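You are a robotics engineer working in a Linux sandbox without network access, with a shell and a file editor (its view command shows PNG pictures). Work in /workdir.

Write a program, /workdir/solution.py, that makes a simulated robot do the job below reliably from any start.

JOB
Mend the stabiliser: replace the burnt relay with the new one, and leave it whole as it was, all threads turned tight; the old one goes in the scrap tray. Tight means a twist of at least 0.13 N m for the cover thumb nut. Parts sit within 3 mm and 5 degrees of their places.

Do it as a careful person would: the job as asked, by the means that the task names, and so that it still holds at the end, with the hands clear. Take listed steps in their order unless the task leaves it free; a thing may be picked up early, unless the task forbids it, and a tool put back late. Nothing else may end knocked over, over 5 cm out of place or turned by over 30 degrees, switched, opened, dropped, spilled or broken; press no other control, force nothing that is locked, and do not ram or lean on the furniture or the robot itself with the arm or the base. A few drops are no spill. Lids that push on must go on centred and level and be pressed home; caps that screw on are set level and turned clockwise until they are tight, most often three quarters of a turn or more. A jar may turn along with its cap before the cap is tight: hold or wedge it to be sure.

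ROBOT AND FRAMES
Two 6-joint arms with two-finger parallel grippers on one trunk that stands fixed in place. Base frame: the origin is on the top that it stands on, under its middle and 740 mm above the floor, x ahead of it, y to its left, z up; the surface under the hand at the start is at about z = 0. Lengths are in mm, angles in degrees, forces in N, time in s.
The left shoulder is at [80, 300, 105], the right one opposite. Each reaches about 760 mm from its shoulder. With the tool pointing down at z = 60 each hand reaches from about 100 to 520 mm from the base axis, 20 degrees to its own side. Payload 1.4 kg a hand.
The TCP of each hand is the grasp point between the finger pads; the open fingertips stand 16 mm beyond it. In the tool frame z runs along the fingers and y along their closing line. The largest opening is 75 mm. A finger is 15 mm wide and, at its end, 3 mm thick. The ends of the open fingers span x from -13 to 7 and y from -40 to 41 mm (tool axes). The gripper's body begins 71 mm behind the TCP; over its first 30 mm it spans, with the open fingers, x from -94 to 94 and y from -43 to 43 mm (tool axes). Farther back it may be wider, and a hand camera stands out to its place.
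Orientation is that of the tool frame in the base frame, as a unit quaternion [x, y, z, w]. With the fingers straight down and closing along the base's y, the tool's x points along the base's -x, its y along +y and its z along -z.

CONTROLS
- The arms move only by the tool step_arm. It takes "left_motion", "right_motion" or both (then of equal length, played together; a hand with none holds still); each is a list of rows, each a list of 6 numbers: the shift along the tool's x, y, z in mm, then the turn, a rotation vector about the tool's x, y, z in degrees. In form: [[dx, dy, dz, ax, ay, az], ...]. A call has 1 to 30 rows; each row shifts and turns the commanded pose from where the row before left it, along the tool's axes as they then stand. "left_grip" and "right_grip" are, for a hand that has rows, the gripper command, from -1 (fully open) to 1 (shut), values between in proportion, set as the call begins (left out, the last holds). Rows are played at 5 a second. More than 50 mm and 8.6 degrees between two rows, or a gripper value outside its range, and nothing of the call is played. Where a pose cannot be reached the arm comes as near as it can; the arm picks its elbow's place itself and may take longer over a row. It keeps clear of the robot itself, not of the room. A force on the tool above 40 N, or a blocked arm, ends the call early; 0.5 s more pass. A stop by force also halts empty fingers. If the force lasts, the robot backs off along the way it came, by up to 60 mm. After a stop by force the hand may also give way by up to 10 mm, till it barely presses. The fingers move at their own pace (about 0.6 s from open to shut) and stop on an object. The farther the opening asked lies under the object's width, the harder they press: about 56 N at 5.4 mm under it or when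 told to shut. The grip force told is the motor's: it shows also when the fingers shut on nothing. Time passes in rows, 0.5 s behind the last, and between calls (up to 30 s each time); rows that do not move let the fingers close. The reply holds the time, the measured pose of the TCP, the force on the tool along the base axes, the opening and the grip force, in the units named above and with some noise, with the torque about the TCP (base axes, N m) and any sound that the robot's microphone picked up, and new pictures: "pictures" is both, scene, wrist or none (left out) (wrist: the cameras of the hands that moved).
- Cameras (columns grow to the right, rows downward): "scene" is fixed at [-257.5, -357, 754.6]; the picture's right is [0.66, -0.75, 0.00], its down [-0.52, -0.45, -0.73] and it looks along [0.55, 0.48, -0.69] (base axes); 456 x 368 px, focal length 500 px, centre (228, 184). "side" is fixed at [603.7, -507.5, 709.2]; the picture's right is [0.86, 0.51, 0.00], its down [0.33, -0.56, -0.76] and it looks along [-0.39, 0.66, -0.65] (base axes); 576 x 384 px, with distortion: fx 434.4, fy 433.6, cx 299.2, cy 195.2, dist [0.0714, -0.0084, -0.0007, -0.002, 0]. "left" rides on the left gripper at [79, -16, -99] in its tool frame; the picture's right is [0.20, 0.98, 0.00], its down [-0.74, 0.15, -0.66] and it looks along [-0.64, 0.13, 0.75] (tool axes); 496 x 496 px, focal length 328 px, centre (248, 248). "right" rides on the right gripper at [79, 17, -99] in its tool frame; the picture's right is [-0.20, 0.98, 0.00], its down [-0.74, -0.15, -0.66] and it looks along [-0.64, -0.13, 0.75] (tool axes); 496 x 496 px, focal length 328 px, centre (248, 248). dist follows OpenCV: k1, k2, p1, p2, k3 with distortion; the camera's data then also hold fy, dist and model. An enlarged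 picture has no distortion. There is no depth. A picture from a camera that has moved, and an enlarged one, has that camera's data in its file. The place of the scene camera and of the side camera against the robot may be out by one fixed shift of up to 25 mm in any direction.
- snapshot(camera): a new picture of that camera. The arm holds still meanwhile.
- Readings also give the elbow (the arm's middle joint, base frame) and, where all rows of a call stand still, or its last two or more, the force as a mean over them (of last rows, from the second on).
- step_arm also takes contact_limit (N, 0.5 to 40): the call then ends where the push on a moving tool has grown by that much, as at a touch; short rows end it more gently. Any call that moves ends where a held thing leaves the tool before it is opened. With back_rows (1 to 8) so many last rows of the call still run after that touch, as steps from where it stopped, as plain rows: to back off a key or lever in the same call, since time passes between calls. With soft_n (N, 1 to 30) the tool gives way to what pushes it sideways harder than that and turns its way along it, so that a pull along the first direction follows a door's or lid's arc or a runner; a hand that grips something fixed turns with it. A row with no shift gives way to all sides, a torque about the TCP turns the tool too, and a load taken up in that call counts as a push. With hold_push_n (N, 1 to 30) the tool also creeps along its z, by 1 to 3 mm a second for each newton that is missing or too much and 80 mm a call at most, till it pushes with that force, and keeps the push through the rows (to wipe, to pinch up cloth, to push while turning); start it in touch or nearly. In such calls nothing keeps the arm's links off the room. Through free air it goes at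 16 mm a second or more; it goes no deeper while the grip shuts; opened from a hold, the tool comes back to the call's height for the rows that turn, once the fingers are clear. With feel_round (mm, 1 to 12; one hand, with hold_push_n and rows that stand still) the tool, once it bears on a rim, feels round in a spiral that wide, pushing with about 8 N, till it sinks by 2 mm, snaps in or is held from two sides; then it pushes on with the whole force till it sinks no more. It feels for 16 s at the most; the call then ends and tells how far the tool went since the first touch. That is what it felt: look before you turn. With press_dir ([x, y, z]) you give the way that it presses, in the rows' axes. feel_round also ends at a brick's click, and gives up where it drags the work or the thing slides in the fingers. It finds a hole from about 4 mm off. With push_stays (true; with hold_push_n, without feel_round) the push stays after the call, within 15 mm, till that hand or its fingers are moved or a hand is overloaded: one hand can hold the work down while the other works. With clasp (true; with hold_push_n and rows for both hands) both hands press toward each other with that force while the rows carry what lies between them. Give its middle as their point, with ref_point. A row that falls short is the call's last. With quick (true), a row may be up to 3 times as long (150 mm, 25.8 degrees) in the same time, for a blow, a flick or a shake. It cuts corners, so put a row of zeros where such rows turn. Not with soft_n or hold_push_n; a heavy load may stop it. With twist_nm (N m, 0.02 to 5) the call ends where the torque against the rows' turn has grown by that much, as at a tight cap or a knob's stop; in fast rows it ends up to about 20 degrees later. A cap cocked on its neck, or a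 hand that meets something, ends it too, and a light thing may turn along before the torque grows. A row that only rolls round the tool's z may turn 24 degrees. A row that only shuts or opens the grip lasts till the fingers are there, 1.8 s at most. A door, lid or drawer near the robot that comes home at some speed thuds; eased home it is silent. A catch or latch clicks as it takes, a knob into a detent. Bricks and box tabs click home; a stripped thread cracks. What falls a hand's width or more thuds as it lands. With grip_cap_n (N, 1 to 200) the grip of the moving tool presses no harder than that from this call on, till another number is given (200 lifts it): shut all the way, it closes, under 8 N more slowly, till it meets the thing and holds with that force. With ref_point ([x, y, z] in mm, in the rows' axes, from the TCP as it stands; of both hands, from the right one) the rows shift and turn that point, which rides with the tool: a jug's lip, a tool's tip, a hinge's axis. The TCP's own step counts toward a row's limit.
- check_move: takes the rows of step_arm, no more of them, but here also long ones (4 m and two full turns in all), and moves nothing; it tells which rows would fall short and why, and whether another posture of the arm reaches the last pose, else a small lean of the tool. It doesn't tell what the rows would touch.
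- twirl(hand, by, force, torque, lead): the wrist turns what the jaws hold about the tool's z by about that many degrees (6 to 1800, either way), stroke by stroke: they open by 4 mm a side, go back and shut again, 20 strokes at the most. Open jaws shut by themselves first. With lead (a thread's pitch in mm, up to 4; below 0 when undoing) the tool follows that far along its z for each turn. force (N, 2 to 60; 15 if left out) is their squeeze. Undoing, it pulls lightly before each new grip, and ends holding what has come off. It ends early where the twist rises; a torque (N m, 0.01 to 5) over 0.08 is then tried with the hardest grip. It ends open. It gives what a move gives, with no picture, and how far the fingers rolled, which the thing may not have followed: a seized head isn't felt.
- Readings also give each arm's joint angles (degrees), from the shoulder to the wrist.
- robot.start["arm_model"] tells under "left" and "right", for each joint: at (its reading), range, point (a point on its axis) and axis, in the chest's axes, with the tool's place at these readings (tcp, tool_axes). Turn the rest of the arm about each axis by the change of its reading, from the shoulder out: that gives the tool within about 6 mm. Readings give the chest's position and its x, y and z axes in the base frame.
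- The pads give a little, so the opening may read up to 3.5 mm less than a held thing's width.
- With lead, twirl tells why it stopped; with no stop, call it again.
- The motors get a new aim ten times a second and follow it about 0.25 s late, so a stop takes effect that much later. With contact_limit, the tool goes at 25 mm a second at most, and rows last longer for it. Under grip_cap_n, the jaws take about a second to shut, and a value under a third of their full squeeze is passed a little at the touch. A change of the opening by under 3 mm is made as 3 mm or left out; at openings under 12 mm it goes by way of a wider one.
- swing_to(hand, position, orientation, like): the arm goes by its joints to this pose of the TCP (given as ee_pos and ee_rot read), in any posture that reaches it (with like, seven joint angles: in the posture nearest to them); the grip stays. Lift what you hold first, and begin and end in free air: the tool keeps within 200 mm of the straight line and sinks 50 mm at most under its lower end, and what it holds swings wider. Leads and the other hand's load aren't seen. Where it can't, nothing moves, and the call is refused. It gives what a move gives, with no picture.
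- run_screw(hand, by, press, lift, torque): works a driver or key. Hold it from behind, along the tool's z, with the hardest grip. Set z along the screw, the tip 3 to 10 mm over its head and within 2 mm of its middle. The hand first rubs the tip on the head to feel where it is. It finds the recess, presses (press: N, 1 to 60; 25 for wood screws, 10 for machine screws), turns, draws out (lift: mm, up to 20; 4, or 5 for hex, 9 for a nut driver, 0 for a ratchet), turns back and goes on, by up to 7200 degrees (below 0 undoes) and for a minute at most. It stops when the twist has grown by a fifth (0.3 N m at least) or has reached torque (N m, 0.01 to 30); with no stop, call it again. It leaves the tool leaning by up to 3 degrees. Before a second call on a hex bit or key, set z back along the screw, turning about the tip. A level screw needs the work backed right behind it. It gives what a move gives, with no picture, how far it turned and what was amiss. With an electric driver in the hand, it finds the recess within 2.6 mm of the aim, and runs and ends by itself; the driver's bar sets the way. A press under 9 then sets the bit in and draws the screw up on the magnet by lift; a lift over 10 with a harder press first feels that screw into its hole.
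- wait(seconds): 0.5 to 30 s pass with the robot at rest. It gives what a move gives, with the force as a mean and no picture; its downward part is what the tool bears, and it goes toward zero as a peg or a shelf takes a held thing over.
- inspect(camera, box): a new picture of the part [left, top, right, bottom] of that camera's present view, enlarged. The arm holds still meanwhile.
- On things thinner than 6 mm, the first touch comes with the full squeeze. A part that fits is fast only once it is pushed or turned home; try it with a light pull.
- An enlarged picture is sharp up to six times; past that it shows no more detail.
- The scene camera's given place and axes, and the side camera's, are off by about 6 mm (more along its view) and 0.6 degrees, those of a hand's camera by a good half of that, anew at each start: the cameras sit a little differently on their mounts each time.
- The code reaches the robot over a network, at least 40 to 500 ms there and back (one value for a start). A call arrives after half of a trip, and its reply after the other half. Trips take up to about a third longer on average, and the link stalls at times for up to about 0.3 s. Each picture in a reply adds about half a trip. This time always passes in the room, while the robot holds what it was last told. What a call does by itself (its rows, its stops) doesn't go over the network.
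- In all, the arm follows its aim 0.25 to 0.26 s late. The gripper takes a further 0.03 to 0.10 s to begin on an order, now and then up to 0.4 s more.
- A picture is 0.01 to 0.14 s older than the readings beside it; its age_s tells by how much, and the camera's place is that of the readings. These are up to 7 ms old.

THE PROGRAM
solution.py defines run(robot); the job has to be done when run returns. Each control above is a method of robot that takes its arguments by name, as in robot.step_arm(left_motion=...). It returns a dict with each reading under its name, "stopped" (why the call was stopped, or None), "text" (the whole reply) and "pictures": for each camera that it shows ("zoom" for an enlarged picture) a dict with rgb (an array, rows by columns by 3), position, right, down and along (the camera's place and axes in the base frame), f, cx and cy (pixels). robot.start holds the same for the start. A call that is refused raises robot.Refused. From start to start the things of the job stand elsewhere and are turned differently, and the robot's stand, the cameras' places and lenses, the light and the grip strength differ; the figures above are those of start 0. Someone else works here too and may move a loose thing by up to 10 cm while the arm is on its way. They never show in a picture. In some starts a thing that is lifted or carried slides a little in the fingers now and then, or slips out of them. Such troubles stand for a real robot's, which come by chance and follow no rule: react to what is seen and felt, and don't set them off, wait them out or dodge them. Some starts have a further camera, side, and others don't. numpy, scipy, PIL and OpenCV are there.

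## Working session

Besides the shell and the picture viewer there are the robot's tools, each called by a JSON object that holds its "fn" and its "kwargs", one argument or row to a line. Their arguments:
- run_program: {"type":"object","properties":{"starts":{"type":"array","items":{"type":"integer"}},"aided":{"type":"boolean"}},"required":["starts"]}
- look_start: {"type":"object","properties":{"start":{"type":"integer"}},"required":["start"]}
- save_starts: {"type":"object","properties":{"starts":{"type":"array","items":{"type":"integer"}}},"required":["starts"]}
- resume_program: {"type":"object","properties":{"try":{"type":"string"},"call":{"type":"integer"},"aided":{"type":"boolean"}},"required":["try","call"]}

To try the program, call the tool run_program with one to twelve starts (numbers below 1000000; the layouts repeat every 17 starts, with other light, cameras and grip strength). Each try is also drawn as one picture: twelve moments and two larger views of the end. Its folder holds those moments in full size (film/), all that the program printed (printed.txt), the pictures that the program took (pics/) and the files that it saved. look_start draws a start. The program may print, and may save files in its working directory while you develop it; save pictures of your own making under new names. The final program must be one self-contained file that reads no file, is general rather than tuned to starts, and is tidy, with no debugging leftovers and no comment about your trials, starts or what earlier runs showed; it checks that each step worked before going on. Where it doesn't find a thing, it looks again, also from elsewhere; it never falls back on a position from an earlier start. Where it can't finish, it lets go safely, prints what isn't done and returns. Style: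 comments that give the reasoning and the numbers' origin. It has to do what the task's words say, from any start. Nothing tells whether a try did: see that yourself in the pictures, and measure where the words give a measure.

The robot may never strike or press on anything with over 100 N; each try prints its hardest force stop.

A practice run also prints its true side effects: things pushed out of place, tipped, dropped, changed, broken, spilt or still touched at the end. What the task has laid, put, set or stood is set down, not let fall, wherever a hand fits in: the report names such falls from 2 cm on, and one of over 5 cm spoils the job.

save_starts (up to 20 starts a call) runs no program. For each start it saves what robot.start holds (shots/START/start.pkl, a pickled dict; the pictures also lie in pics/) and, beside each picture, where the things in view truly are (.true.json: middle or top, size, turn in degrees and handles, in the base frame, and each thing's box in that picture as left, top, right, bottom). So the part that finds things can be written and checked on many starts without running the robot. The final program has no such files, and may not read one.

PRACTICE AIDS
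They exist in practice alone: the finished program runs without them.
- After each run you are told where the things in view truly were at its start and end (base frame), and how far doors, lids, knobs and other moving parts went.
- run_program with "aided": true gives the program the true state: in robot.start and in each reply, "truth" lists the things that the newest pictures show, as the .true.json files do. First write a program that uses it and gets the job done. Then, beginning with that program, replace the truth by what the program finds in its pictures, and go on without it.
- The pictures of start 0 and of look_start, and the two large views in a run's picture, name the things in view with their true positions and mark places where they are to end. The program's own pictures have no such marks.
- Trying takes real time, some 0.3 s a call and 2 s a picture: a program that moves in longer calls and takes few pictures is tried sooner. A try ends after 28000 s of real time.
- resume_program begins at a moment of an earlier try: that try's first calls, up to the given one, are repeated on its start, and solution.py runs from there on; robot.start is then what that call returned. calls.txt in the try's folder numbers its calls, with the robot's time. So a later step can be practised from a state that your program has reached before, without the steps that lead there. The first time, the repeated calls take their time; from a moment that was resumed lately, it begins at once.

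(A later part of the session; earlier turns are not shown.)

```bash
cd /workdir && wc -l src/*.py && cat mk.sh && cat src/h_hands.py
```

```text
    94 src/a_geom.py
   267 src/b_vision.py
   217 src/c_shapes.py
    69 src/d_chain.py
   101 src/e_room.py
   455 src/f_arm.py
   359 src/g_eyes.py
   316 src/h_hands.py
   382 src/k_job.py
   143 src/z_dbg.py
  2403 total
#!/bin/bash
# mk.sh 'python settings' : debug build
cd /workdir; (cat src/[a-y]_*.py src/z_dbg.py; echo "$1") > solution.py; python3 -m py_compile solution.py


# ---------------------------------------------------------------- handling

def relay_grasps():
    """A relay is taken by either pair of faces, from its top or at any slant. Best is a grasp whose
    TCP is 5 mm short of the axis, 29 mm up the case: the fingertips then stay off the table when it
    lies. The others are for cramped places, and cost a fee."""
    yaw, slant, kind = grid(range(0, 360, 90), range(-180, 180, 10), range(4))
    height, short, fee = np.array([(29, 5, 0), (16, 5, 2), (26, 13, 2), (26, 22, 4)], float)[kind.astype(int)].T
    return tool_pose(vector(z=height), yaw, slant) @ shift(z=-short), fee


def nut_grasps():
    """A nut is taken across its rim, best with the fingertips 3 mm over its underside. One that has
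    fallen over is taken at a slant, if need be by the very tips or their corners."""
    slant, kind = grid(range(-180, 180, 5), range(4))
    across, short, fee = np.array([(0, 10.5, 0), (0, 13.5, 1), (3, 15, 2), (-3, 15, 2)])[kind.astype(int)].T
    return tool_pose(8.5 * EZ, 0, slant) @ shift(across, 0, -short), fee


# Grasps are poses of the tool in the thing's own axes. The wrist can't point straight down at the
# height to which the cover has to be lifted, so its handle is taken at a slant.
GRASPS = {"cover": (tool_pose(146 * EZ, *grid((-90, 90), range(0, 51, 5))), 0),
          **dict.fromkeys(NUTS, nut_grasps()),
          **dict.fromkeys(("new relay", "burnt relay"), relay_grasps())}
# Heights of a part over its place: where it is clear of everything, where it first meets what it
# fits into, and below which it must have gone in.
HEIGHTS = {"cover": (125, 27, 3), **dict.fromkeys(NUTS, (32, 11, 8)),
           **dict.fromkeys(("new relay", "burnt relay"), (50, 14, 8.5))}
# How hard a part is pushed into each thing: pins need up to 10 N, and the holder is light.
PUSH = {"chassis": 12, "cover": 5, "holder": 4}
# Where a part doesn't go in, it is aimed again, and then around that aim.
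SEARCH = np.vstack([np.zeros((2, 3)), 1.5 * bearing(np.array([0, 180, 90, 270])), 3 * bearing(np.arange(45, 360, 90))])


class Hands(Eyes):
    """Picks things up, sets them down and puts them into each other."""

    def hold(self, arm, name, grasp):
        arm.held, arm.grasp = name, grasp
        arm.load = carry_balls(inv(grasp), balls_of(BOXES[name], 25 if name == "cover" else 8))
        self.room.take(name)
        self.carried.add(name)

    def let_go(self, arm):
        name = arm.held
        self.room.put(name, self.home(name) if name in self.fitted else arm.T @ inv(arm.grasp))
        arm.empty()
        arm.rest(3, grip=GRIPS[name][1])

    def check_hold(self, arm):
        """Finds how the thing sits in the fingers now. The pads fix its middle and its faces, but
        it can slide and turn between them."""
        name = arm.held
        view = self.close_up(arm, name, arm.T @ inv(arm.grasp), 3)
        A = np.kron(np.eye(2), arm.grasp[:3, :3])
        A[:3, 3:] = np.cross(place(arm.grasp), A[:3, :3].T).T * np.pi / 180
        best = None
        for mm, degrees in (1, 1.2), (4, 7), (12, 20):
            if mm < 12 or best.merit < 0.45:
                spread = A @ np.diag([mm, 0.5, mm, 0.6, degrees, 0.6]) ** 2 @ A.T
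                fit = fit_edges([view], SHAPES[name], view.tool @ inv(arm.grasp), spread, mm > 1)
                best = fit if best is None or fit.merit > best.merit + 0.12 else best
        if best.merit > 0.45:
            self.hold(arm, name, inv(best.T) @ view.tool)

    def pick(self, arm, name, grasp):
        """Comes down on the thing, looks at it from there and shuts the jaws on it."""
        self.park(self.other(arm))
        arm.go(arm.nearest(shift(z=40) @ self.room[name] @ grasp), grip=GRIPS[name][1])
        T = self.confirm(arm, name) @ grasp
        arm.move(shift(z=30) @ T, tries=1)
        arm.move(shift(z=13) @ T, tries=1)
        if arm.lower(T, 1.5, 6) > 4:
            raise Lost(name, "was in the fingers' way")
        T = self.confirm(arm, name, 1.0, 1.0) @ grasp
        arm.rest(3, grip=0, grip_cap_n=200)
        if abs(arm.opening - GRIPS[name][0]) > 3:
            raise Lost(name, f"isn't between the jaws, which read {arm.opening:.0f} mm")
        # The jaws have centred it and squared it up.
        self.hold(arm, name, grasp @ screw(unscrew(inv(T) @ arm.T) * [1, 0, 1, 0, 1, 0]))

    def lift(self, arm, by=40.0):
        """Straight up. With a load it goes in stages, each of which steers it back over its place."""
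        start = arm.T
        for z in [z for z in (8, 16, 26, 40, 60, 90) if z < by - 5 and arm.held] + [by]:
            arm.move(shift(z=z) @ start, tries=1, mm=10)

    def carry_over(self, arm, goal, height):
        self.park(self.other(arm))
        arm.go(arm.nearest(shift(z=height) @ goal @ arm.grasp), 0.7)
        self.check_hold(arm)

    def set_down(self, arm, goal):
        """Lowers what the hand holds to the pose goal until it rests, and lets go."""
        name = arm.held
        self.carry_over(arm, goal, 40)
        arm.move(shift(z=12) @ goal @ arm.grasp, tries=1)
        if arm.lower(goal @ arm.grasp, -5, 4, 3) > 8:
            raise Stuck(f"something is in the way of the {name}")
        self.let_go(arm)
        self.room.put(name, settled(name, goal, self.room[name]))
        self.lift(arm)

    def insert(self, arm, base, local):
        """Lowers what the hand holds into its place local on the thing base, and returns that
        pose as the hand's camera sees it."""
        name = arm.held
        clear, rim, inside = HEIGHTS[name]
        self.carry_over(arm, self.room[base] @ local, clear)
        goal = self.confirm(arm, base) @ local
        for k, offset in enumerate(SEARCH):
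            arm.move(shift(z=rim + 14) @ pose(offset) @ goal @ arm.grasp, mm=10)
            self.check_hold(arm)
            goal = self.confirm(arm, base, *(3, 3) if k else (1, 1)) @ local
            if arm.lower(pose(offset) @ goal @ arm.grasp, inside, PUSH[base], rim) <= inside:
                return goal
        raise Stuck(f"the {name} doesn't go in")

    # -- choosing grasps and places

    def costs(self, arm, name, places, grasps):
        """What speaks against each grasp of the thing at each of these places."""
        tools = places[:, None] @ grasps
        usable = abs(tools[..., 2, 1]) < (0.3 if "relay" in name else 0.55)
        usable &= tools[..., 2, 2] < (-0.6 if name in NUTS else -0.3)
        cost = np.full(usable.shape, np.inf)
        cost[usable] = arm.cost(tools[usable], GRIPS[name][1], (name,))
        return cost

    def rests(self, name, step):
        """Free places on the table for the thing, and how much each is in the way of other work.
        The cover has few places to go to, so the other things leave one of them free."""
        stance = stances(name)[0]
        radius = norm(carry(stance, corners(*BOXES[name][0]))[:, :2], axis=1).max()
        x, y = grid(np.arange(100, 501, step), np.arange(-500, 501, step))
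        space = self.room.gap(np.c_[x, y, np.full((len(x), 2), (20, radius))][:, None], (name, "table"))
        if name != "cover" and "cover" in self.fitted:
            space = np.minimum(space, norm(vector(x, y) - self.spared, axis=1) - radius - size("cover"))
        free = space > 25
        places = shift(x[free], y[free])[:, None] @ spin(z=np.arange(0, 360, 20)) @ stance
        return places.reshape(-1, 4, 4), np.repeat(np.maximum(size(name) / 2 + 75 - space[free], 0) / 25, 18)

    def put_aside(self, arm):
        """Sets what the hand holds on the table, or the new relay in its holder."""
        name = arm.held
        rests, cramped = self.rests(name, 50)
        ways, falls, ends = layings(name)
        places = (rests[:, None] @ ways).reshape(-1, 4, 4)
        cost = np.add.outer(cramped, falls / 4 + 10 * (ends > 0)).ravel()
        if name == "new relay":
            places, cost = np.concatenate([places, self.stands()]), np.r_[cost, np.full(24, -1)]
        cost += self.costs(arm, name, places, arm.grasp[None])[:, 0]
        cost += norm(arm.solve(places @ arm.grasp)[0] - arm.q, axis=1) / 100
        if not np.isfinite(cost.min()):
            raise Stuck(f"there is no place for the {name}")
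        self.leave(arm, places[cost.argmin()])

    def leave(self, arm, goal):
        """Leaves what the hand holds at that pose, and sees how it has come to rest."""
        name = arm.held
        if name == "new relay" and goal[2, 2] > 0.99:
            self.stand_up(arm, inv(self.room["holder"]) @ goal)
        else:
            self.set_down(arm, goal)
        if "relay" in name or goal[2, 2] < 0.99:
            self.examine(name, arm)
        else:
            self.confirm(arm, name)

    def cost_table(self, name, places, wanted):
        """The costs by place, arm and grasp, for the grasps that are wanted of each arm."""
        cost = np.full((len(places),) + wanted.shape, np.inf)
        for k, arm in enumerate(self.arms):
            cost[:, k, wanted[k]] = self.costs(arm, name, places, GRASPS[name][0][wanted[k]])
        return cost

    def next_move(self, name, toll):
        """The arm and grasp that the thing is to be taken with, and where it then has to be set
        down to be taken anew (None if it needn't). toll(arm, grasps) tells what speaks against
        holding it so in the end. The plan is made backward from there: the new relay may be stood
        in its holder, twice if need be, and before that anything may be turned on the table. There
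        a hand turns a thing by 80 degrees at most, so a nut on its head goes by way of its rim."""
        grasps, fees = GRASPS[name]
        ahead = np.array([toll(arm, grasps) for arm in self.arms]) + fees
        every = np.ones(ahead.shape, bool)
        alike = self.room[name] @ spin(z=np.arange(0, 360, 10 if name in NUTS else 360))
        takes = self.cost_table(name, alike, every)
        here, stops = takes.min(0), np.zeros(ahead.shape + (4, 4))

        def stop_at(places, cost, wanted):
            through = self.cost_table(name, places, wanted) + fees + cost[:, None, None] + 3
            better = through.min(0, initial=np.inf) < ahead
            if better.any():
                stops[better], ahead[better] = places[through.argmin(0)[better]], through.min(0)[better]

        def onward(places):
            return (self.cost_table(name, places, np.isfinite(ahead)) + ahead).min((1, 2))

        if name == "new relay":
            # Its key is read while it stands in the holder, so it has to have been there.
            for unread in self.room[name][2, 2] < 0.99, False:
                if unread or (here + ahead).min() > 15:
                    cost = onward(self.stands())
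                    ahead += np.inf if unread else 0
                    stop_at(self.stands(), cost, every)
        (rests, cramped), (ways, falls, ends) = self.rests(name, 100), layings(name)
        detour = cramped / 2 + norm(place(rests) - place(self.room[name]), axis=1) / 150
        for end in np.unique(ends):
            if (here + ahead).min() > 15:
                rest = onward(rests @ ways[end]) + detour
                good, wanted = np.isfinite(rest), np.isfinite(here) | (end < ends[-1])
                for way, fall in zip(ways[ends == end], falls[ends == end]):
                    if fall < 1 or (here + ahead).min() > 25:
                        stop_at(rests[good] @ way, rest[good] + fall / 4, wanted)
        k, g = np.unravel_index((here + ahead).argmin(), here.shape)
        if not np.isfinite(here + ahead)[k, g]:
            raise Stuck(f"no hand can take the {name} to its place")
        self.room.put(name, alike[takes[:, k, g].argmin()])
        return self.arms[k], grasps[g], stops[k, g] if stops[k, g].any() else None

    def hindrance(self, name, places):
        """What speaks against the best grasp of the thing at each of these places."""
        grasps, fees = GRASPS[name]
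        return np.min([self.costs(arm, name, places, grasps) + fees for arm in self.arms], (0, 2))

    def pushes(self, name):
        """Ways to push a lying relay over the table, by its top or its sides: their cost, the arm,
        the hand's pose with the fingertips 17 mm behind that face, and the relay's shift."""
        T = self.room[name]
        axis, side, balls = unit(T[:3, 2] * [1, 1, 0]), unit(np.cross(T[:3, 2], EZ)), balls_of(BOXES[name], 8)
        for back, half in (axis, RELAY_TOP / 2), (side, 17.5), (-side, 17.5):
            tip = middle(name, T) + (half + 17) * back - 5 * EZ
            tools = tool_pose(tip, *grid(range(0, 360, 15), range(0, 41, 8), range(-180, 180, 15))) @ shift(z=-16)
            # The fingertips' front or either side has to lie square to the face.
            tools = tools[abs(wrap(heading(tools[:, :3, 1]) - heading(back), 90)) < 12]
            starts = [arm.cost(tools, 0) for arm in self.arms]
            for way in bearing(heading(-back) + np.array([0, 12, -12])):
                for run in range(15, 121, 15):
                    end = pose(run * way) @ T
                    inland = 60 < end[0, 3] < 560 and abs(end[1, 3]) < 560
                    if not inland or self.room.gap(carry_balls(end, balls), (name, "table")) < -3:
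                        break
                    there = self.hindrance(name, end[None])[0] + run / 100
                    for arm, start in zip(self.arms, starts):
                        for k in np.argsort(start)[:min(10, np.isfinite(start).sum())] if there < 9 else ():
                            along = pose(np.outer(np.linspace(0, run + 12, 5), way)) @ tools[k]
                            yield there + start[k] + arm.cost(along, 0, (name,)).max(), arm, tools[k], run * way

    def push_free(self, name):
        """Where a relay lies too cramped to be taken well, shut fingers push it into the open."""
        T = self.room[name]
        if "relay" not in name or abs(T[2, 2]) > 0.1 or middle(name, T)[2] > 20:
            return
        now = self.hindrance(name, T[None])[0]
        cost, *plan = min(self.pushes(name) if now > 9 else (), key=lambda plan: plan[0], default=(np.inf,))
        if cost >= now + 3:
            return
        arm, tool, way = plan
        self.park(self.other(arm))
        arm.go(arm.nearest(shift(z=40) @ tool), grip=0)
        tool = self.confirm(arm, name) @ inv(T) @ tool
        arm.move(shift(z=30) @ tool, tries=1)
        if arm.lower(tool, 1.5, 6) > 4:
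            raise Lost(name, "was in the fingers' way")
        arm.move(pose(way + 12 * unit(way)) @ tool, tries=2, mm=8)
        self.put(name, pose(way) @ self.room[name])
        arm.move(pose(way) @ tool, tries=1)
        self.lift(arm)
        self.study(name, arm)

    def fetch(self, name, toll):
        """Returns the arm that holds the thing, free of everything, in a grasp that toll allows."""
        for _ in range(6):
            self.push_free(name)
            arm, grasp, stop = self.next_move(name, toll)
            self.pick(arm, name, grasp)
            self.fitted.discard(name)
            within = self.room.gap(arm.bulk_now()[4], ("table", "holder")) < 0
            self.lift(arm, max(40, within * HEIGHTS[name][0]))
            if stop is None:
                return arm
            self.leave(arm, stop)
        raise Stuck(f"the {name} can't be got into the right grasp")

    def empty_hands(self):
        for arm in self.arms:
            if arm.held:
                self.put_aside(arm)

    def examine(self, name, first=None):
        if name == "new relay" and self.room[name][2, 2] > 0.99:
            self.read_key(name, first)
        else:
            self.study(name, first)

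    def stand_up(self, arm, local):
        name, goal = arm.held, self.insert(arm, "holder", local)
        arm.lower(goal @ arm.grasp, -3, 4, 3)
        self.let_go(arm)
        self.room.put(name, settled(name, self.room["holder"] @ local, self.room[name]))
        self.lift(arm)

    def retreat(self):
        """Takes the hands out of the work and parks them. They keep what they have lifted."""
        for arm in sorted(self.arms, key=lambda arm: not arm.held):
            arm.ease()
            if arm.held in self.fitted:
                self.let_go(arm)
            elif not arm.held and arm.opening > 3:
                arm.rest(3, grip=max(arm.opening + 10, 38))
        for arm in self.arms:
            if arm.gap(arm.q) < 20:
                self.lift(arm, HEIGHTS[arm.held][0] if arm.held else 40)
        self.park_both(self.arms[0])
```

```bash
cd /workdir && sed -n 1,420p src/k_job.py
```

```text
# ----------------------------------------------------------------- the job

class Job(Hands):
    """Each step can be begun again after retreat(), whatever came of the attempt before."""

    # -- the thumb nuts

    def on_nut(self, arm, centre, roll):
        """The hand's pose on a nut. Far out, it leans a little so that joint 4 stays off its stop
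        through a whole stroke; the joint gains 4 degrees from 3 of lean."""
        most = arm.solve(arm.facing(centre, 0, np.arange(-120, 121, 20)))[0][:, 3].max()
        return arm.facing(centre, 0.75 * max(most + 1.5 - arm.high[3], 0), roll)

    def nut_rolls(self, arm, name):
        """The widest range through which this hand can roll on the nut."""
        rolls = np.arange(-116, 117, 4.0)
        T = self.on_nut(arm, place(self.home(name)) + 20 * EZ, rolls)
        q, slack = arm.solve(T)
        free = (arm.gap(q, GRIPS[name][1], ("cover", "chassis", *NUTS, "arms")) > 8) & (slack > 0)
        runs, n = ndimage.label(free & (between(T[:, :3, 2], -EZ) < 6) & (abs(q[:, 5]) < arm.high[5] - 5))
        best = max((rolls[runs == k + 1] for k in range(n)), key=len, default=[0])
        return best[0], best[-1]

    def nut_toll(self, arm, name):
        """What speaks against turning the nut with this hand: short strokes and a lean."""
        (low, high), centre = self.nut_rolls(arm, name), place(self.home(name)) + 20 * EZ
        lean = between(self.on_nut(arm, centre, 0)[:3, 2], -EZ)
        return (224 - high + low) / 40 + norm(centre - arm.base) / 200 + 2 * lean if high - low > 60 else np.inf

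    def stroke(self, arm, name, centre, start, end, squeeze=200, **options):
        """Takes the nut anew with the hand rolled to start, and turns it to end. A plain roll by the
        readings would carry the fingers up to 8 mm off the stud, so it is made of true poses."""
        def rolls(a, b):
            return self.on_nut(arm, centre, np.linspace(a, b, int(abs(b - a) // 23.5) + 2))

        arm.sweep(rolls(arm.rolled(), start), GRIPS[name][1])
        arm.move(self.on_nut(arm, centre, start), tol=1.2, tries=2)
        stopped = arm.sweep(rolls(start, end), 0, grip_cap_n=squeeze, **options)
        if abs(arm.opening - GRIPS[name][0]) > 3:
            arm.rest(2, grip=GRIPS[name][1])
            self.confirm(arm, "cover")
            self.fitted.discard(name)
            raise Lost(name, "isn't on its stud")
        return stopped

    def undo(self, name):
        """The thread has a pitch of 1 mm and is about six turns long."""
        if name not in self.fitted:
            return self.clear_away(name)
        arm = min(self.arms, key=lambda arm: self.nut_toll(arm, name))
        if not np.isfinite(self.nut_toll(arm, name)):
            raise Stuck(f"no hand can turn the {name}")
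        low, high = self.nut_rolls(arm, name)
        roll, centre = np.clip(0, low, high), place(self.home(name)) + 20 * EZ
        self.spare_a_place()
        self.park(self.other(arm))
        arm.go(arm.nearest(self.on_nut(arm, centre + 28 * EZ, roll)), grip=GRIPS[name][1])
        for height in (22, 0):
            centre = carry(self.confirm(arm, "cover", 2, 1), STUDS[NUTS.index(name)] + (COVER_TOP + 20) * EZ)
            arm.move(self.on_nut(arm, centre + height * EZ, roll), tries=2)
        for turns in np.arange(0, 9, (high - low) / 360):
            self.stroke(arm, name, centre + min(turns, 6) * EZ, high, low)
            if turns > 4.5:
                # A nut that is still on its thread holds the hand back from a pull of 14 mm.
                before = arm.T
                arm.lean(14 * EZ)
                if arm.T[2, 3] > before[2, 3] + 4:
                    self.fitted.discard(name)
                    self.hold(arm, name, tool_pose(20 * EZ, 0))
                    self.lift(arm, 16)
                    return self.put_aside(arm)
                arm.lean(-14 * EZ)
        raise Stuck(f"the {name} doesn't come off")

    def clear_away(self, name):
        """Sets a thing on the table if it has fallen on something else."""
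        if middle(name, self.room[name])[2] > size(name) + 10:
            self.put_aside(self.fetch(name, lambda arm, grasps: np.zeros(len(grasps))))

    def screw_on(self, name):
        if name in self.fitted:
            self.undo(name)
        straight = norm(place(GRASPS[name][0]) - 19 * EZ, axis=1) < 0.5
        arm = self.fetch(name, lambda arm, _: np.where(straight, self.nut_toll(arm, name), np.inf))
        low, high = self.nut_rolls(arm, name)
        seat = pose(STUDS[NUTS.index(name)] + COVER_TOP * EZ)
        held = arm.facing(place(self.home(name)), 0, np.clip(-40, low, high)) @ inv(arm.grasp)
        goal = self.insert(arm, "cover", seat @ spin(z=heading((inv(self.room["cover"]) @ held)[:3, 0])))
        self.fitted.add(name)
        self.let_go(arm)
        centre, turns, friction = place(goal) + 20 * EZ, 0.0, []
        arm.move(self.on_nut(arm, centre + 5 * EZ, arm.rolled()), tries=2)
        while True:
            if turns > 9:
                raise Stuck(f"the {name} doesn't take its thread")
            # A grip of 30 N slips at 0.1 to 0.3 N m, which spares the thread if the stop comes late.
            stopped = self.stroke(arm, name, centre + max(4 - turns, 0) * EZ, low, high, 30, twist_nm=0.12)
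            turns += max(arm.rolled() - low, 60) / 360
            if not stopped:
                friction.append(arm.torque[2])
            elif turns > 3 and self.tighten(arm, name, centre, np.clip(-60, low, high), np.median(friction)):
                break
        arm.rest(2, grip=GRIPS[name][1])
        self.lift(arm, 30)
        seat = self.confirm(arm, "cover") @ seat
        fit = self.fit(self.close_up(arm, name, seat, 3), name, seat, [0.5, 0.5, 3, 1, 1, 0])
        if fit.merit > 0.5 and fit.T[2, 3] > seat[2, 3] + 2:
            raise Stuck(f"the {name} is tight before it is down")

    def tighten(self, arm, name, centre, roll, friction):
        """Twists by 0.21 N m more than the free nut took, which is 1.6 times what is asked. The
        steps get so short that the wrist's spring can't overshoot that by much."""
        self.stroke(arm, name, centre, roll, roll)
        for _ in range(25):
            missing = friction + 0.21 - arm.torque[2]
            if missing < 0:
                return True
            arm.lean((0, 0, 0), -np.clip(1 + missing / 0.07, 0, 4) * EZ)
        return False

    # -- the cover

    def cover_toll(self, arm, grasps):
        """The cover catches on the studs unless it stays level all the way up."""
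        home = self.home("cover")
        level = arm.solve(shift(z=HEIGHTS["cover"][0]) @ home @ grasps)[1] > 3
        cost = self.costs(arm, "cover", home[None], grasps)[0] + (between(grasps[:, :3, 2], -EZ) / 45) ** 2
        return np.where(level, cost, np.inf)

    def cover_rests(self, arm, grasps):
        """Places on the table, and what speaks against taking the cover off to each in each grasp."""
        places, cramped = self.rests("cover", 50)
        return places, self.costs(arm, "cover", places, grasps) + cramped[:, None] + self.cover_toll(arm, grasps)

    def spare_a_place(self):
        (places, left), (_, right) = (self.cover_rests(arm, GRASPS["cover"][0]) for arm in self.arms)
        if len(places):
            self.spared = place(places[np.minimum(left, right).min(1).argmin()]) * [1, 1, 0]

    def take_cover_off(self):
        """Where it fell on something, it is also moved to a free place."""
        T = self.room["cover"]
        if T[2, 2] < 0.999 or self.room.gap(carry_balls(T, balls_of([COVER_BOX], 25)), ("cover", "table")) < 0:
            self.put_aside(self.fetch("cover", lambda *hand: self.cover_rests(*hand)[1].min(0, initial=np.inf)))

    def look_inside(self):
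        """Closed, the stabiliser looks the same from both sides; now it shows which is which.
        The new relay's key has to face as the burnt one's does."""
        camera, guesses = self.study("chassis"), self.room["chassis"] @ spin(z=np.array([0, 180]))
        view = self.close_up(camera, "chassis", guesses[0], 3)
        same, turned = (self.fit(view, "chassis", T, [2, 2, 0, 0, 0, 1]).merit for T in guesses)
        if turned > same + 0.04:
            self.places.update({name: spin(z=180) @ self.places[name] for name in ("cover", *NUTS)})
            self.put("chassis", guesses[1])
        self.read_key("burnt relay")
        quarters = np.round(heading((inv(self.room["chassis"]) @ self.room["burnt relay"])[:3, 0]) / 90)
        self.places["new relay"] = self.places["burnt relay"] = SEAT @ spin(z=90 * quarters)

    def put_cover_on(self):
        self.take_cover_off()
        # The hand's camera won't see past the cover, so it has its look at the chassis first.
        self.study("chassis", self.next_move("cover", self.cover_toll)[0])
        arm = self.fetch("cover", self.cover_toll)
        goal = self.insert(arm, "chassis", self.places["cover"])
        self.fitted.add("cover")
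        arm.lower(goal @ arm.grasp, -4, 5, 3)
        self.let_go(arm)
        self.lift(arm)
        self.study("cover", arm)

    # -- the relays

    def tray_costs(self, arm, grasps):
        """Poses that leave the burnt relay lying in the middle of the tray's floor, and what speaks
        against each in each grasp."""
        ways, falls, _ = layings("burnt relay")
        T = self.room["tray"] @ shift(z=4) @ spin(z=np.arange(0, 360, 15)[:, None]) @ stances("burnt relay")[0] @ ways
        T = T.reshape(-1, 4, 4)
        return T, self.costs(arm, "burnt relay", T, grasps) + np.tile(falls, 24)[:, None] / 8

    def tray_pose(self, arm):
        poses, cost = self.tray_costs(arm, arm.grasp[None])
        if not np.isfinite(cost.min()):
            raise Stuck(f"the {arm.side} hand doesn't reach into the tray")
        return poses[cost.argmin()]

    def hold_down_pose(self, arm, leap):
        """Where the shut fingers can press on the transformer or on the bare strip before it, clear
        of the other arm's postures, so that the stabiliser stands the hardest pull. By itself it tips
        over its far end at 2.7 N m and over its back at 1.9 N m."""
        low = np.array([(2, 0, CORE_BOX[1][2], -70, 0, -110), (-52, -65, CHASSIS_BOX[1][2], -70, 0, -110)] * 4000)
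        x, y, z, yaw, tilt, roll = (low + rng.uniform(0, 1, low.shape) * [12, 50, 0, 140, 65, 220]).T
        y[1::2] += rng.uniform(0, 50, 4000)
        tip = carry(self.room["chassis"], vector(x, y, z + 8))
        T = tool_pose(tip, heading(tip - arm.base) + yaw, tilt, roll) @ shift(z=-16)
        q = arm.solve(T)[0]
        force = np.minimum(0.85 * arm.strength(q), 24)
        stands = np.minimum((2700 + force * (96 - y)) / (96 - SOCKET[1]), (1900 + force * (64 - x)) / (64 - SOCKET[0]))
        cost = arm.cost(T, 0) + np.maximum(36 - stands, 0) / 3 + (tilt / 60) ** 2
        order = np.argsort(cost)[:np.isfinite(cost).sum()]
        for free in np.array_split(order, 20):
            for read in (False, True):
                others = np.concatenate(self.other(arm).balls(leap, 40, read), -2).reshape(-1, 4)
                free = free[ball_gap(np.concatenate(arm.balls(q[free], 0, read), -2), others) > 22] if len(free) else free
            if len(free):
                return cost[free[0]], T[free[0]], force[free[0]]
        return np.inf, None, None

    def socket_toll(self, arm, grasps):
        """A relay is pulled and pushed only in a deep grasp from near its top, by a strong arm."""
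        seat, slant = self.home("new relay"), between(grasps[:, :3, 2], -EZ)
        firm = (slant < 42) & (norm(place(grasps) - 33 * EZ, axis=1) < 4.5)
        firm &= arm.solve(shift(z=HEIGHTS["new relay"][0] + 15) @ seat @ grasps)[1] > 0
        name = "burnt relay" if "burnt relay" in self.fitted else "new relay"
        weak = (36 - arm.strength(arm.solve(seat @ grasps)[0])) / 2
        return np.where(firm, self.costs(arm, name, seat[None], grasps)[0] + (slant / 35) ** 2 + weak, np.inf)

    def plan_pull(self):
        """The arm that pulls, its grasp, and the postures through which it leaps: when the relay
        comes free, the arm springs up to its command."""
        seat, grasps, plans = self.home("burnt relay"), GRASPS["burnt relay"][0], []
        for arm in self.arms:
            cost = self.socket_toll(arm, grasps)
            for g in np.argsort(cost)[:min(5, np.isfinite(cost).sum())]:
                q = arm.solve(seat @ grasps[g])[0]
                leap = np.linspace(q, arm.wound(q, [0, 0, -arm.strength(q), 0, 0, 0]), 4)
                more = self.hold_down_pose(self.other(arm), leap)[0]
                more += min(self.tray_costs(arm, grasps[g, None])[1].min(), 12) / 2
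                more += 3 * (arm.slack(leap[-1]) < 0) + 10 * (arm.gap(leap, 40, ("burnt relay", "arms")).min() < 2)
                plans.append((cost[g] + more, arm, grasps[g], leap))
        cost, *plan = min(plans, key=lambda plan: plan[0], default=(np.inf,))
        if not np.isfinite(cost):
            raise Stuck("no hand reaches the burnt relay")
        return plan

    def hold_down(self, arm, leap):
        """Presses the stabiliser down, and returns the force to keep up. Near the robot's own body
        a posture may be refused only under load; then the next best is tried."""
        for _ in range(4):
            _, press, force = self.hold_down_pose(arm, leap)
            if press is None:
                break
            arm.go(arm.nearest(shift(z=25) @ press), grip=0)
            arm.move(shift(z=5) @ press, tries=2)
            arm.lower(press, -15, 3, 5)
            arm.keep_bearing(force, 6)
            if arm.force[2] > force - 5:
                return force
            arm.shun()
            arm.ease()
            self.lift(arm, 30)
        raise Stuck(f"the {arm.side} hand can't hold the stabiliser down")

    def pull(self):
        """The socket holds the relay with more than the 18 N that tip the stabiliser, so one hand
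        holds that down while the other pulls."""
        if "burnt relay" not in self.fitted:
            return
        arm, grasp, leap = self.plan_pull()
        helper = self.other(arm)
        self.pick(arm, "burnt relay", grasp)
        force, start = self.hold_down(helper, leap), arm.T
        for n in range(24):
            helper.keep_bearing(force, 4)
            # The pull grows slowly, so that the leap is no larger than it has to be. At the most
            # that the arm may pull, it rocks the plug as well.
            arm.bear(-36, 7 if arm.force[2] > -10 else 2.5, 0.5 * bearing(90 * n) * (n > 14))
            if arm.T[2, 3] - start[2, 3] > (14 if arm.force[2] > -10 else 20):
                break
        # If it is the whole stabiliser that has risen, the hand sinks back when the pull ends.
        arm.ease()
        risen = arm.T[2, 3] - start[2, 3]
        if risen < 13:
            raise Stuck("the burnt relay doesn't come out")
        self.fitted.discard("burnt relay")
        helper.ease()
        self.lift(helper, 30)
        arm.move(shift(z=max(risen, HEIGHTS["burnt relay"][0])) @ start, tries=1)
        self.park_both(helper)

    def scrap(self):
        arm = max(self.arms, key=lambda arm: bool(arm.held))
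        if not arm.held or self.tray_costs(arm, arm.grasp[None])[1].min() > 15:
            self.empty_hands()
            arm = self.fetch("burnt relay", lambda *hand: self.tray_costs(*hand)[1].min(0))
        self.carry_over(arm, self.tray_pose(arm), 60)
        self.confirm(arm, "tray", 5, 5)
        self.set_down(arm, self.tray_pose(arm))
        self.check_tray(arm)

    def check_tray(self, first=None):
        """The burnt relay is dark where the tray is bright red, and covers a fifth of it."""
        tray = self.room["tray"]
        camera = self.visit(place(tray) + 30 * EZ, (170, 260), (60, 88), skip=("burnt relay",), first=first) or self.cameras[0]
        points = carry(self.confirm(camera, "tray", 5, 5), vector(*grid(range(-40, 41, 3), range(-50, 51, 3)), 21))
        view = self.close_up(camera, "tray", tray, 5)
        uv = view.project(points)
        red = view.colour(uv[view.shows(uv)])[:, 0]
        if (red < 0.5 * np.percentile(red, 75)).mean() < 0.1:
            raise Lost("burnt relay", "isn't in the tray")

    def plug(self):
        name = "new relay"
        if name in self.fitted:
            arm = min(self.arms, key=lambda arm: self.socket_toll(arm, GRASPS[name][0]).min())
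            self.pick(arm, name, GRASPS[name][0][self.socket_toll(arm, GRASPS[name][0]).argmin()])
            goal = self.confirm(arm, "chassis") @ self.places[name]
        else:
            self.examine(name)
            arm = self.fetch(name, self.socket_toll)
            goal = self.insert(arm, "chassis", self.places[name])
            self.fitted.add(name)
        arm.sounds.clear()
        for _ in range(14):
            if arm.bear(44, 4) or "snap" in arm.sounds:
                break
        arm.ease()
        height = (arm.T @ inv(arm.grasp))[2, 3] - goal[2, 3]
        self.let_go(arm)
        self.lift(arm)
        if "snap" not in arm.sounds and height > 1.2:
            raise Stuck("the new relay doesn't snap home")
        self.confirm(arm, name, 1, 1)

    # -- the whole

    def steps(self):
        return [("survey the table", self.survey), ("find the parts", self.find_parts),
                *((f"undo the {nut}", lambda nut=nut: self.undo(nut)) for nut in NUTS),
                ("take the cover off", self.take_cover_off), ("look inside", self.look_inside),
                ("pull the burnt relay", self.pull), ("put it in the scrap tray", self.scrap),
                ("plug the new relay in", self.plug), ("put the cover on", self.put_cover_on),
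                *((f"tighten the {nut}", lambda nut=nut: self.screw_on(nut)) for nut in NUTS),
                ("clear the hands", self.retreat)]

    def recover(self):
        for arm in self.arms:
            arm.shun()
        self.retreat()
        for name in sorted(self.lost):
            self.find_again(name)
            self.lost.remove(name)
        # The burnt relay can go on to the tray; anything else is taken anew.
        if "burnt relay" in self.room:
            self.empty_hands()

    def attempt(self, step, tries=6):
        """Whether the step could be done. Whatever stops it, the hands draw back, look for what
        is lost and begin anew."""
        for k in range(tries):
            try:
                if k:
                    self.recover()
                step()
                return True
            except Exception as trouble:
                print(f"Trouble: {trouble}.")
                if isinstance(trouble, Lost) and self.surveyed:
                    self.lost.add(trouble.name)
        return False

    def give_up(self):
        """Sets down what the hands hold; where they find no place for it, on what is under them."""
        self.lost.clear()
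        if not self.attempt(lambda: (self.retreat(), self.empty_hands(), self.retreat()), 2):
            for arm in self.arms:
                if arm.held:
                    self.attempt(lambda: (arm.lower(shift(z=-400) @ arm.T, 0, 4, 400), self.let_go(arm)), 1)
            self.attempt(self.retreat, 1)


def run(robot):
    job = Job(robot)
    steps = job.steps()
    for k, (_, step) in enumerate(steps):
        if not job.attempt(step):
            job.give_up()
            print("Not done:", ", ".join(words for words, _ in steps[k:]) + ".")
            return
    print("Done.")
```

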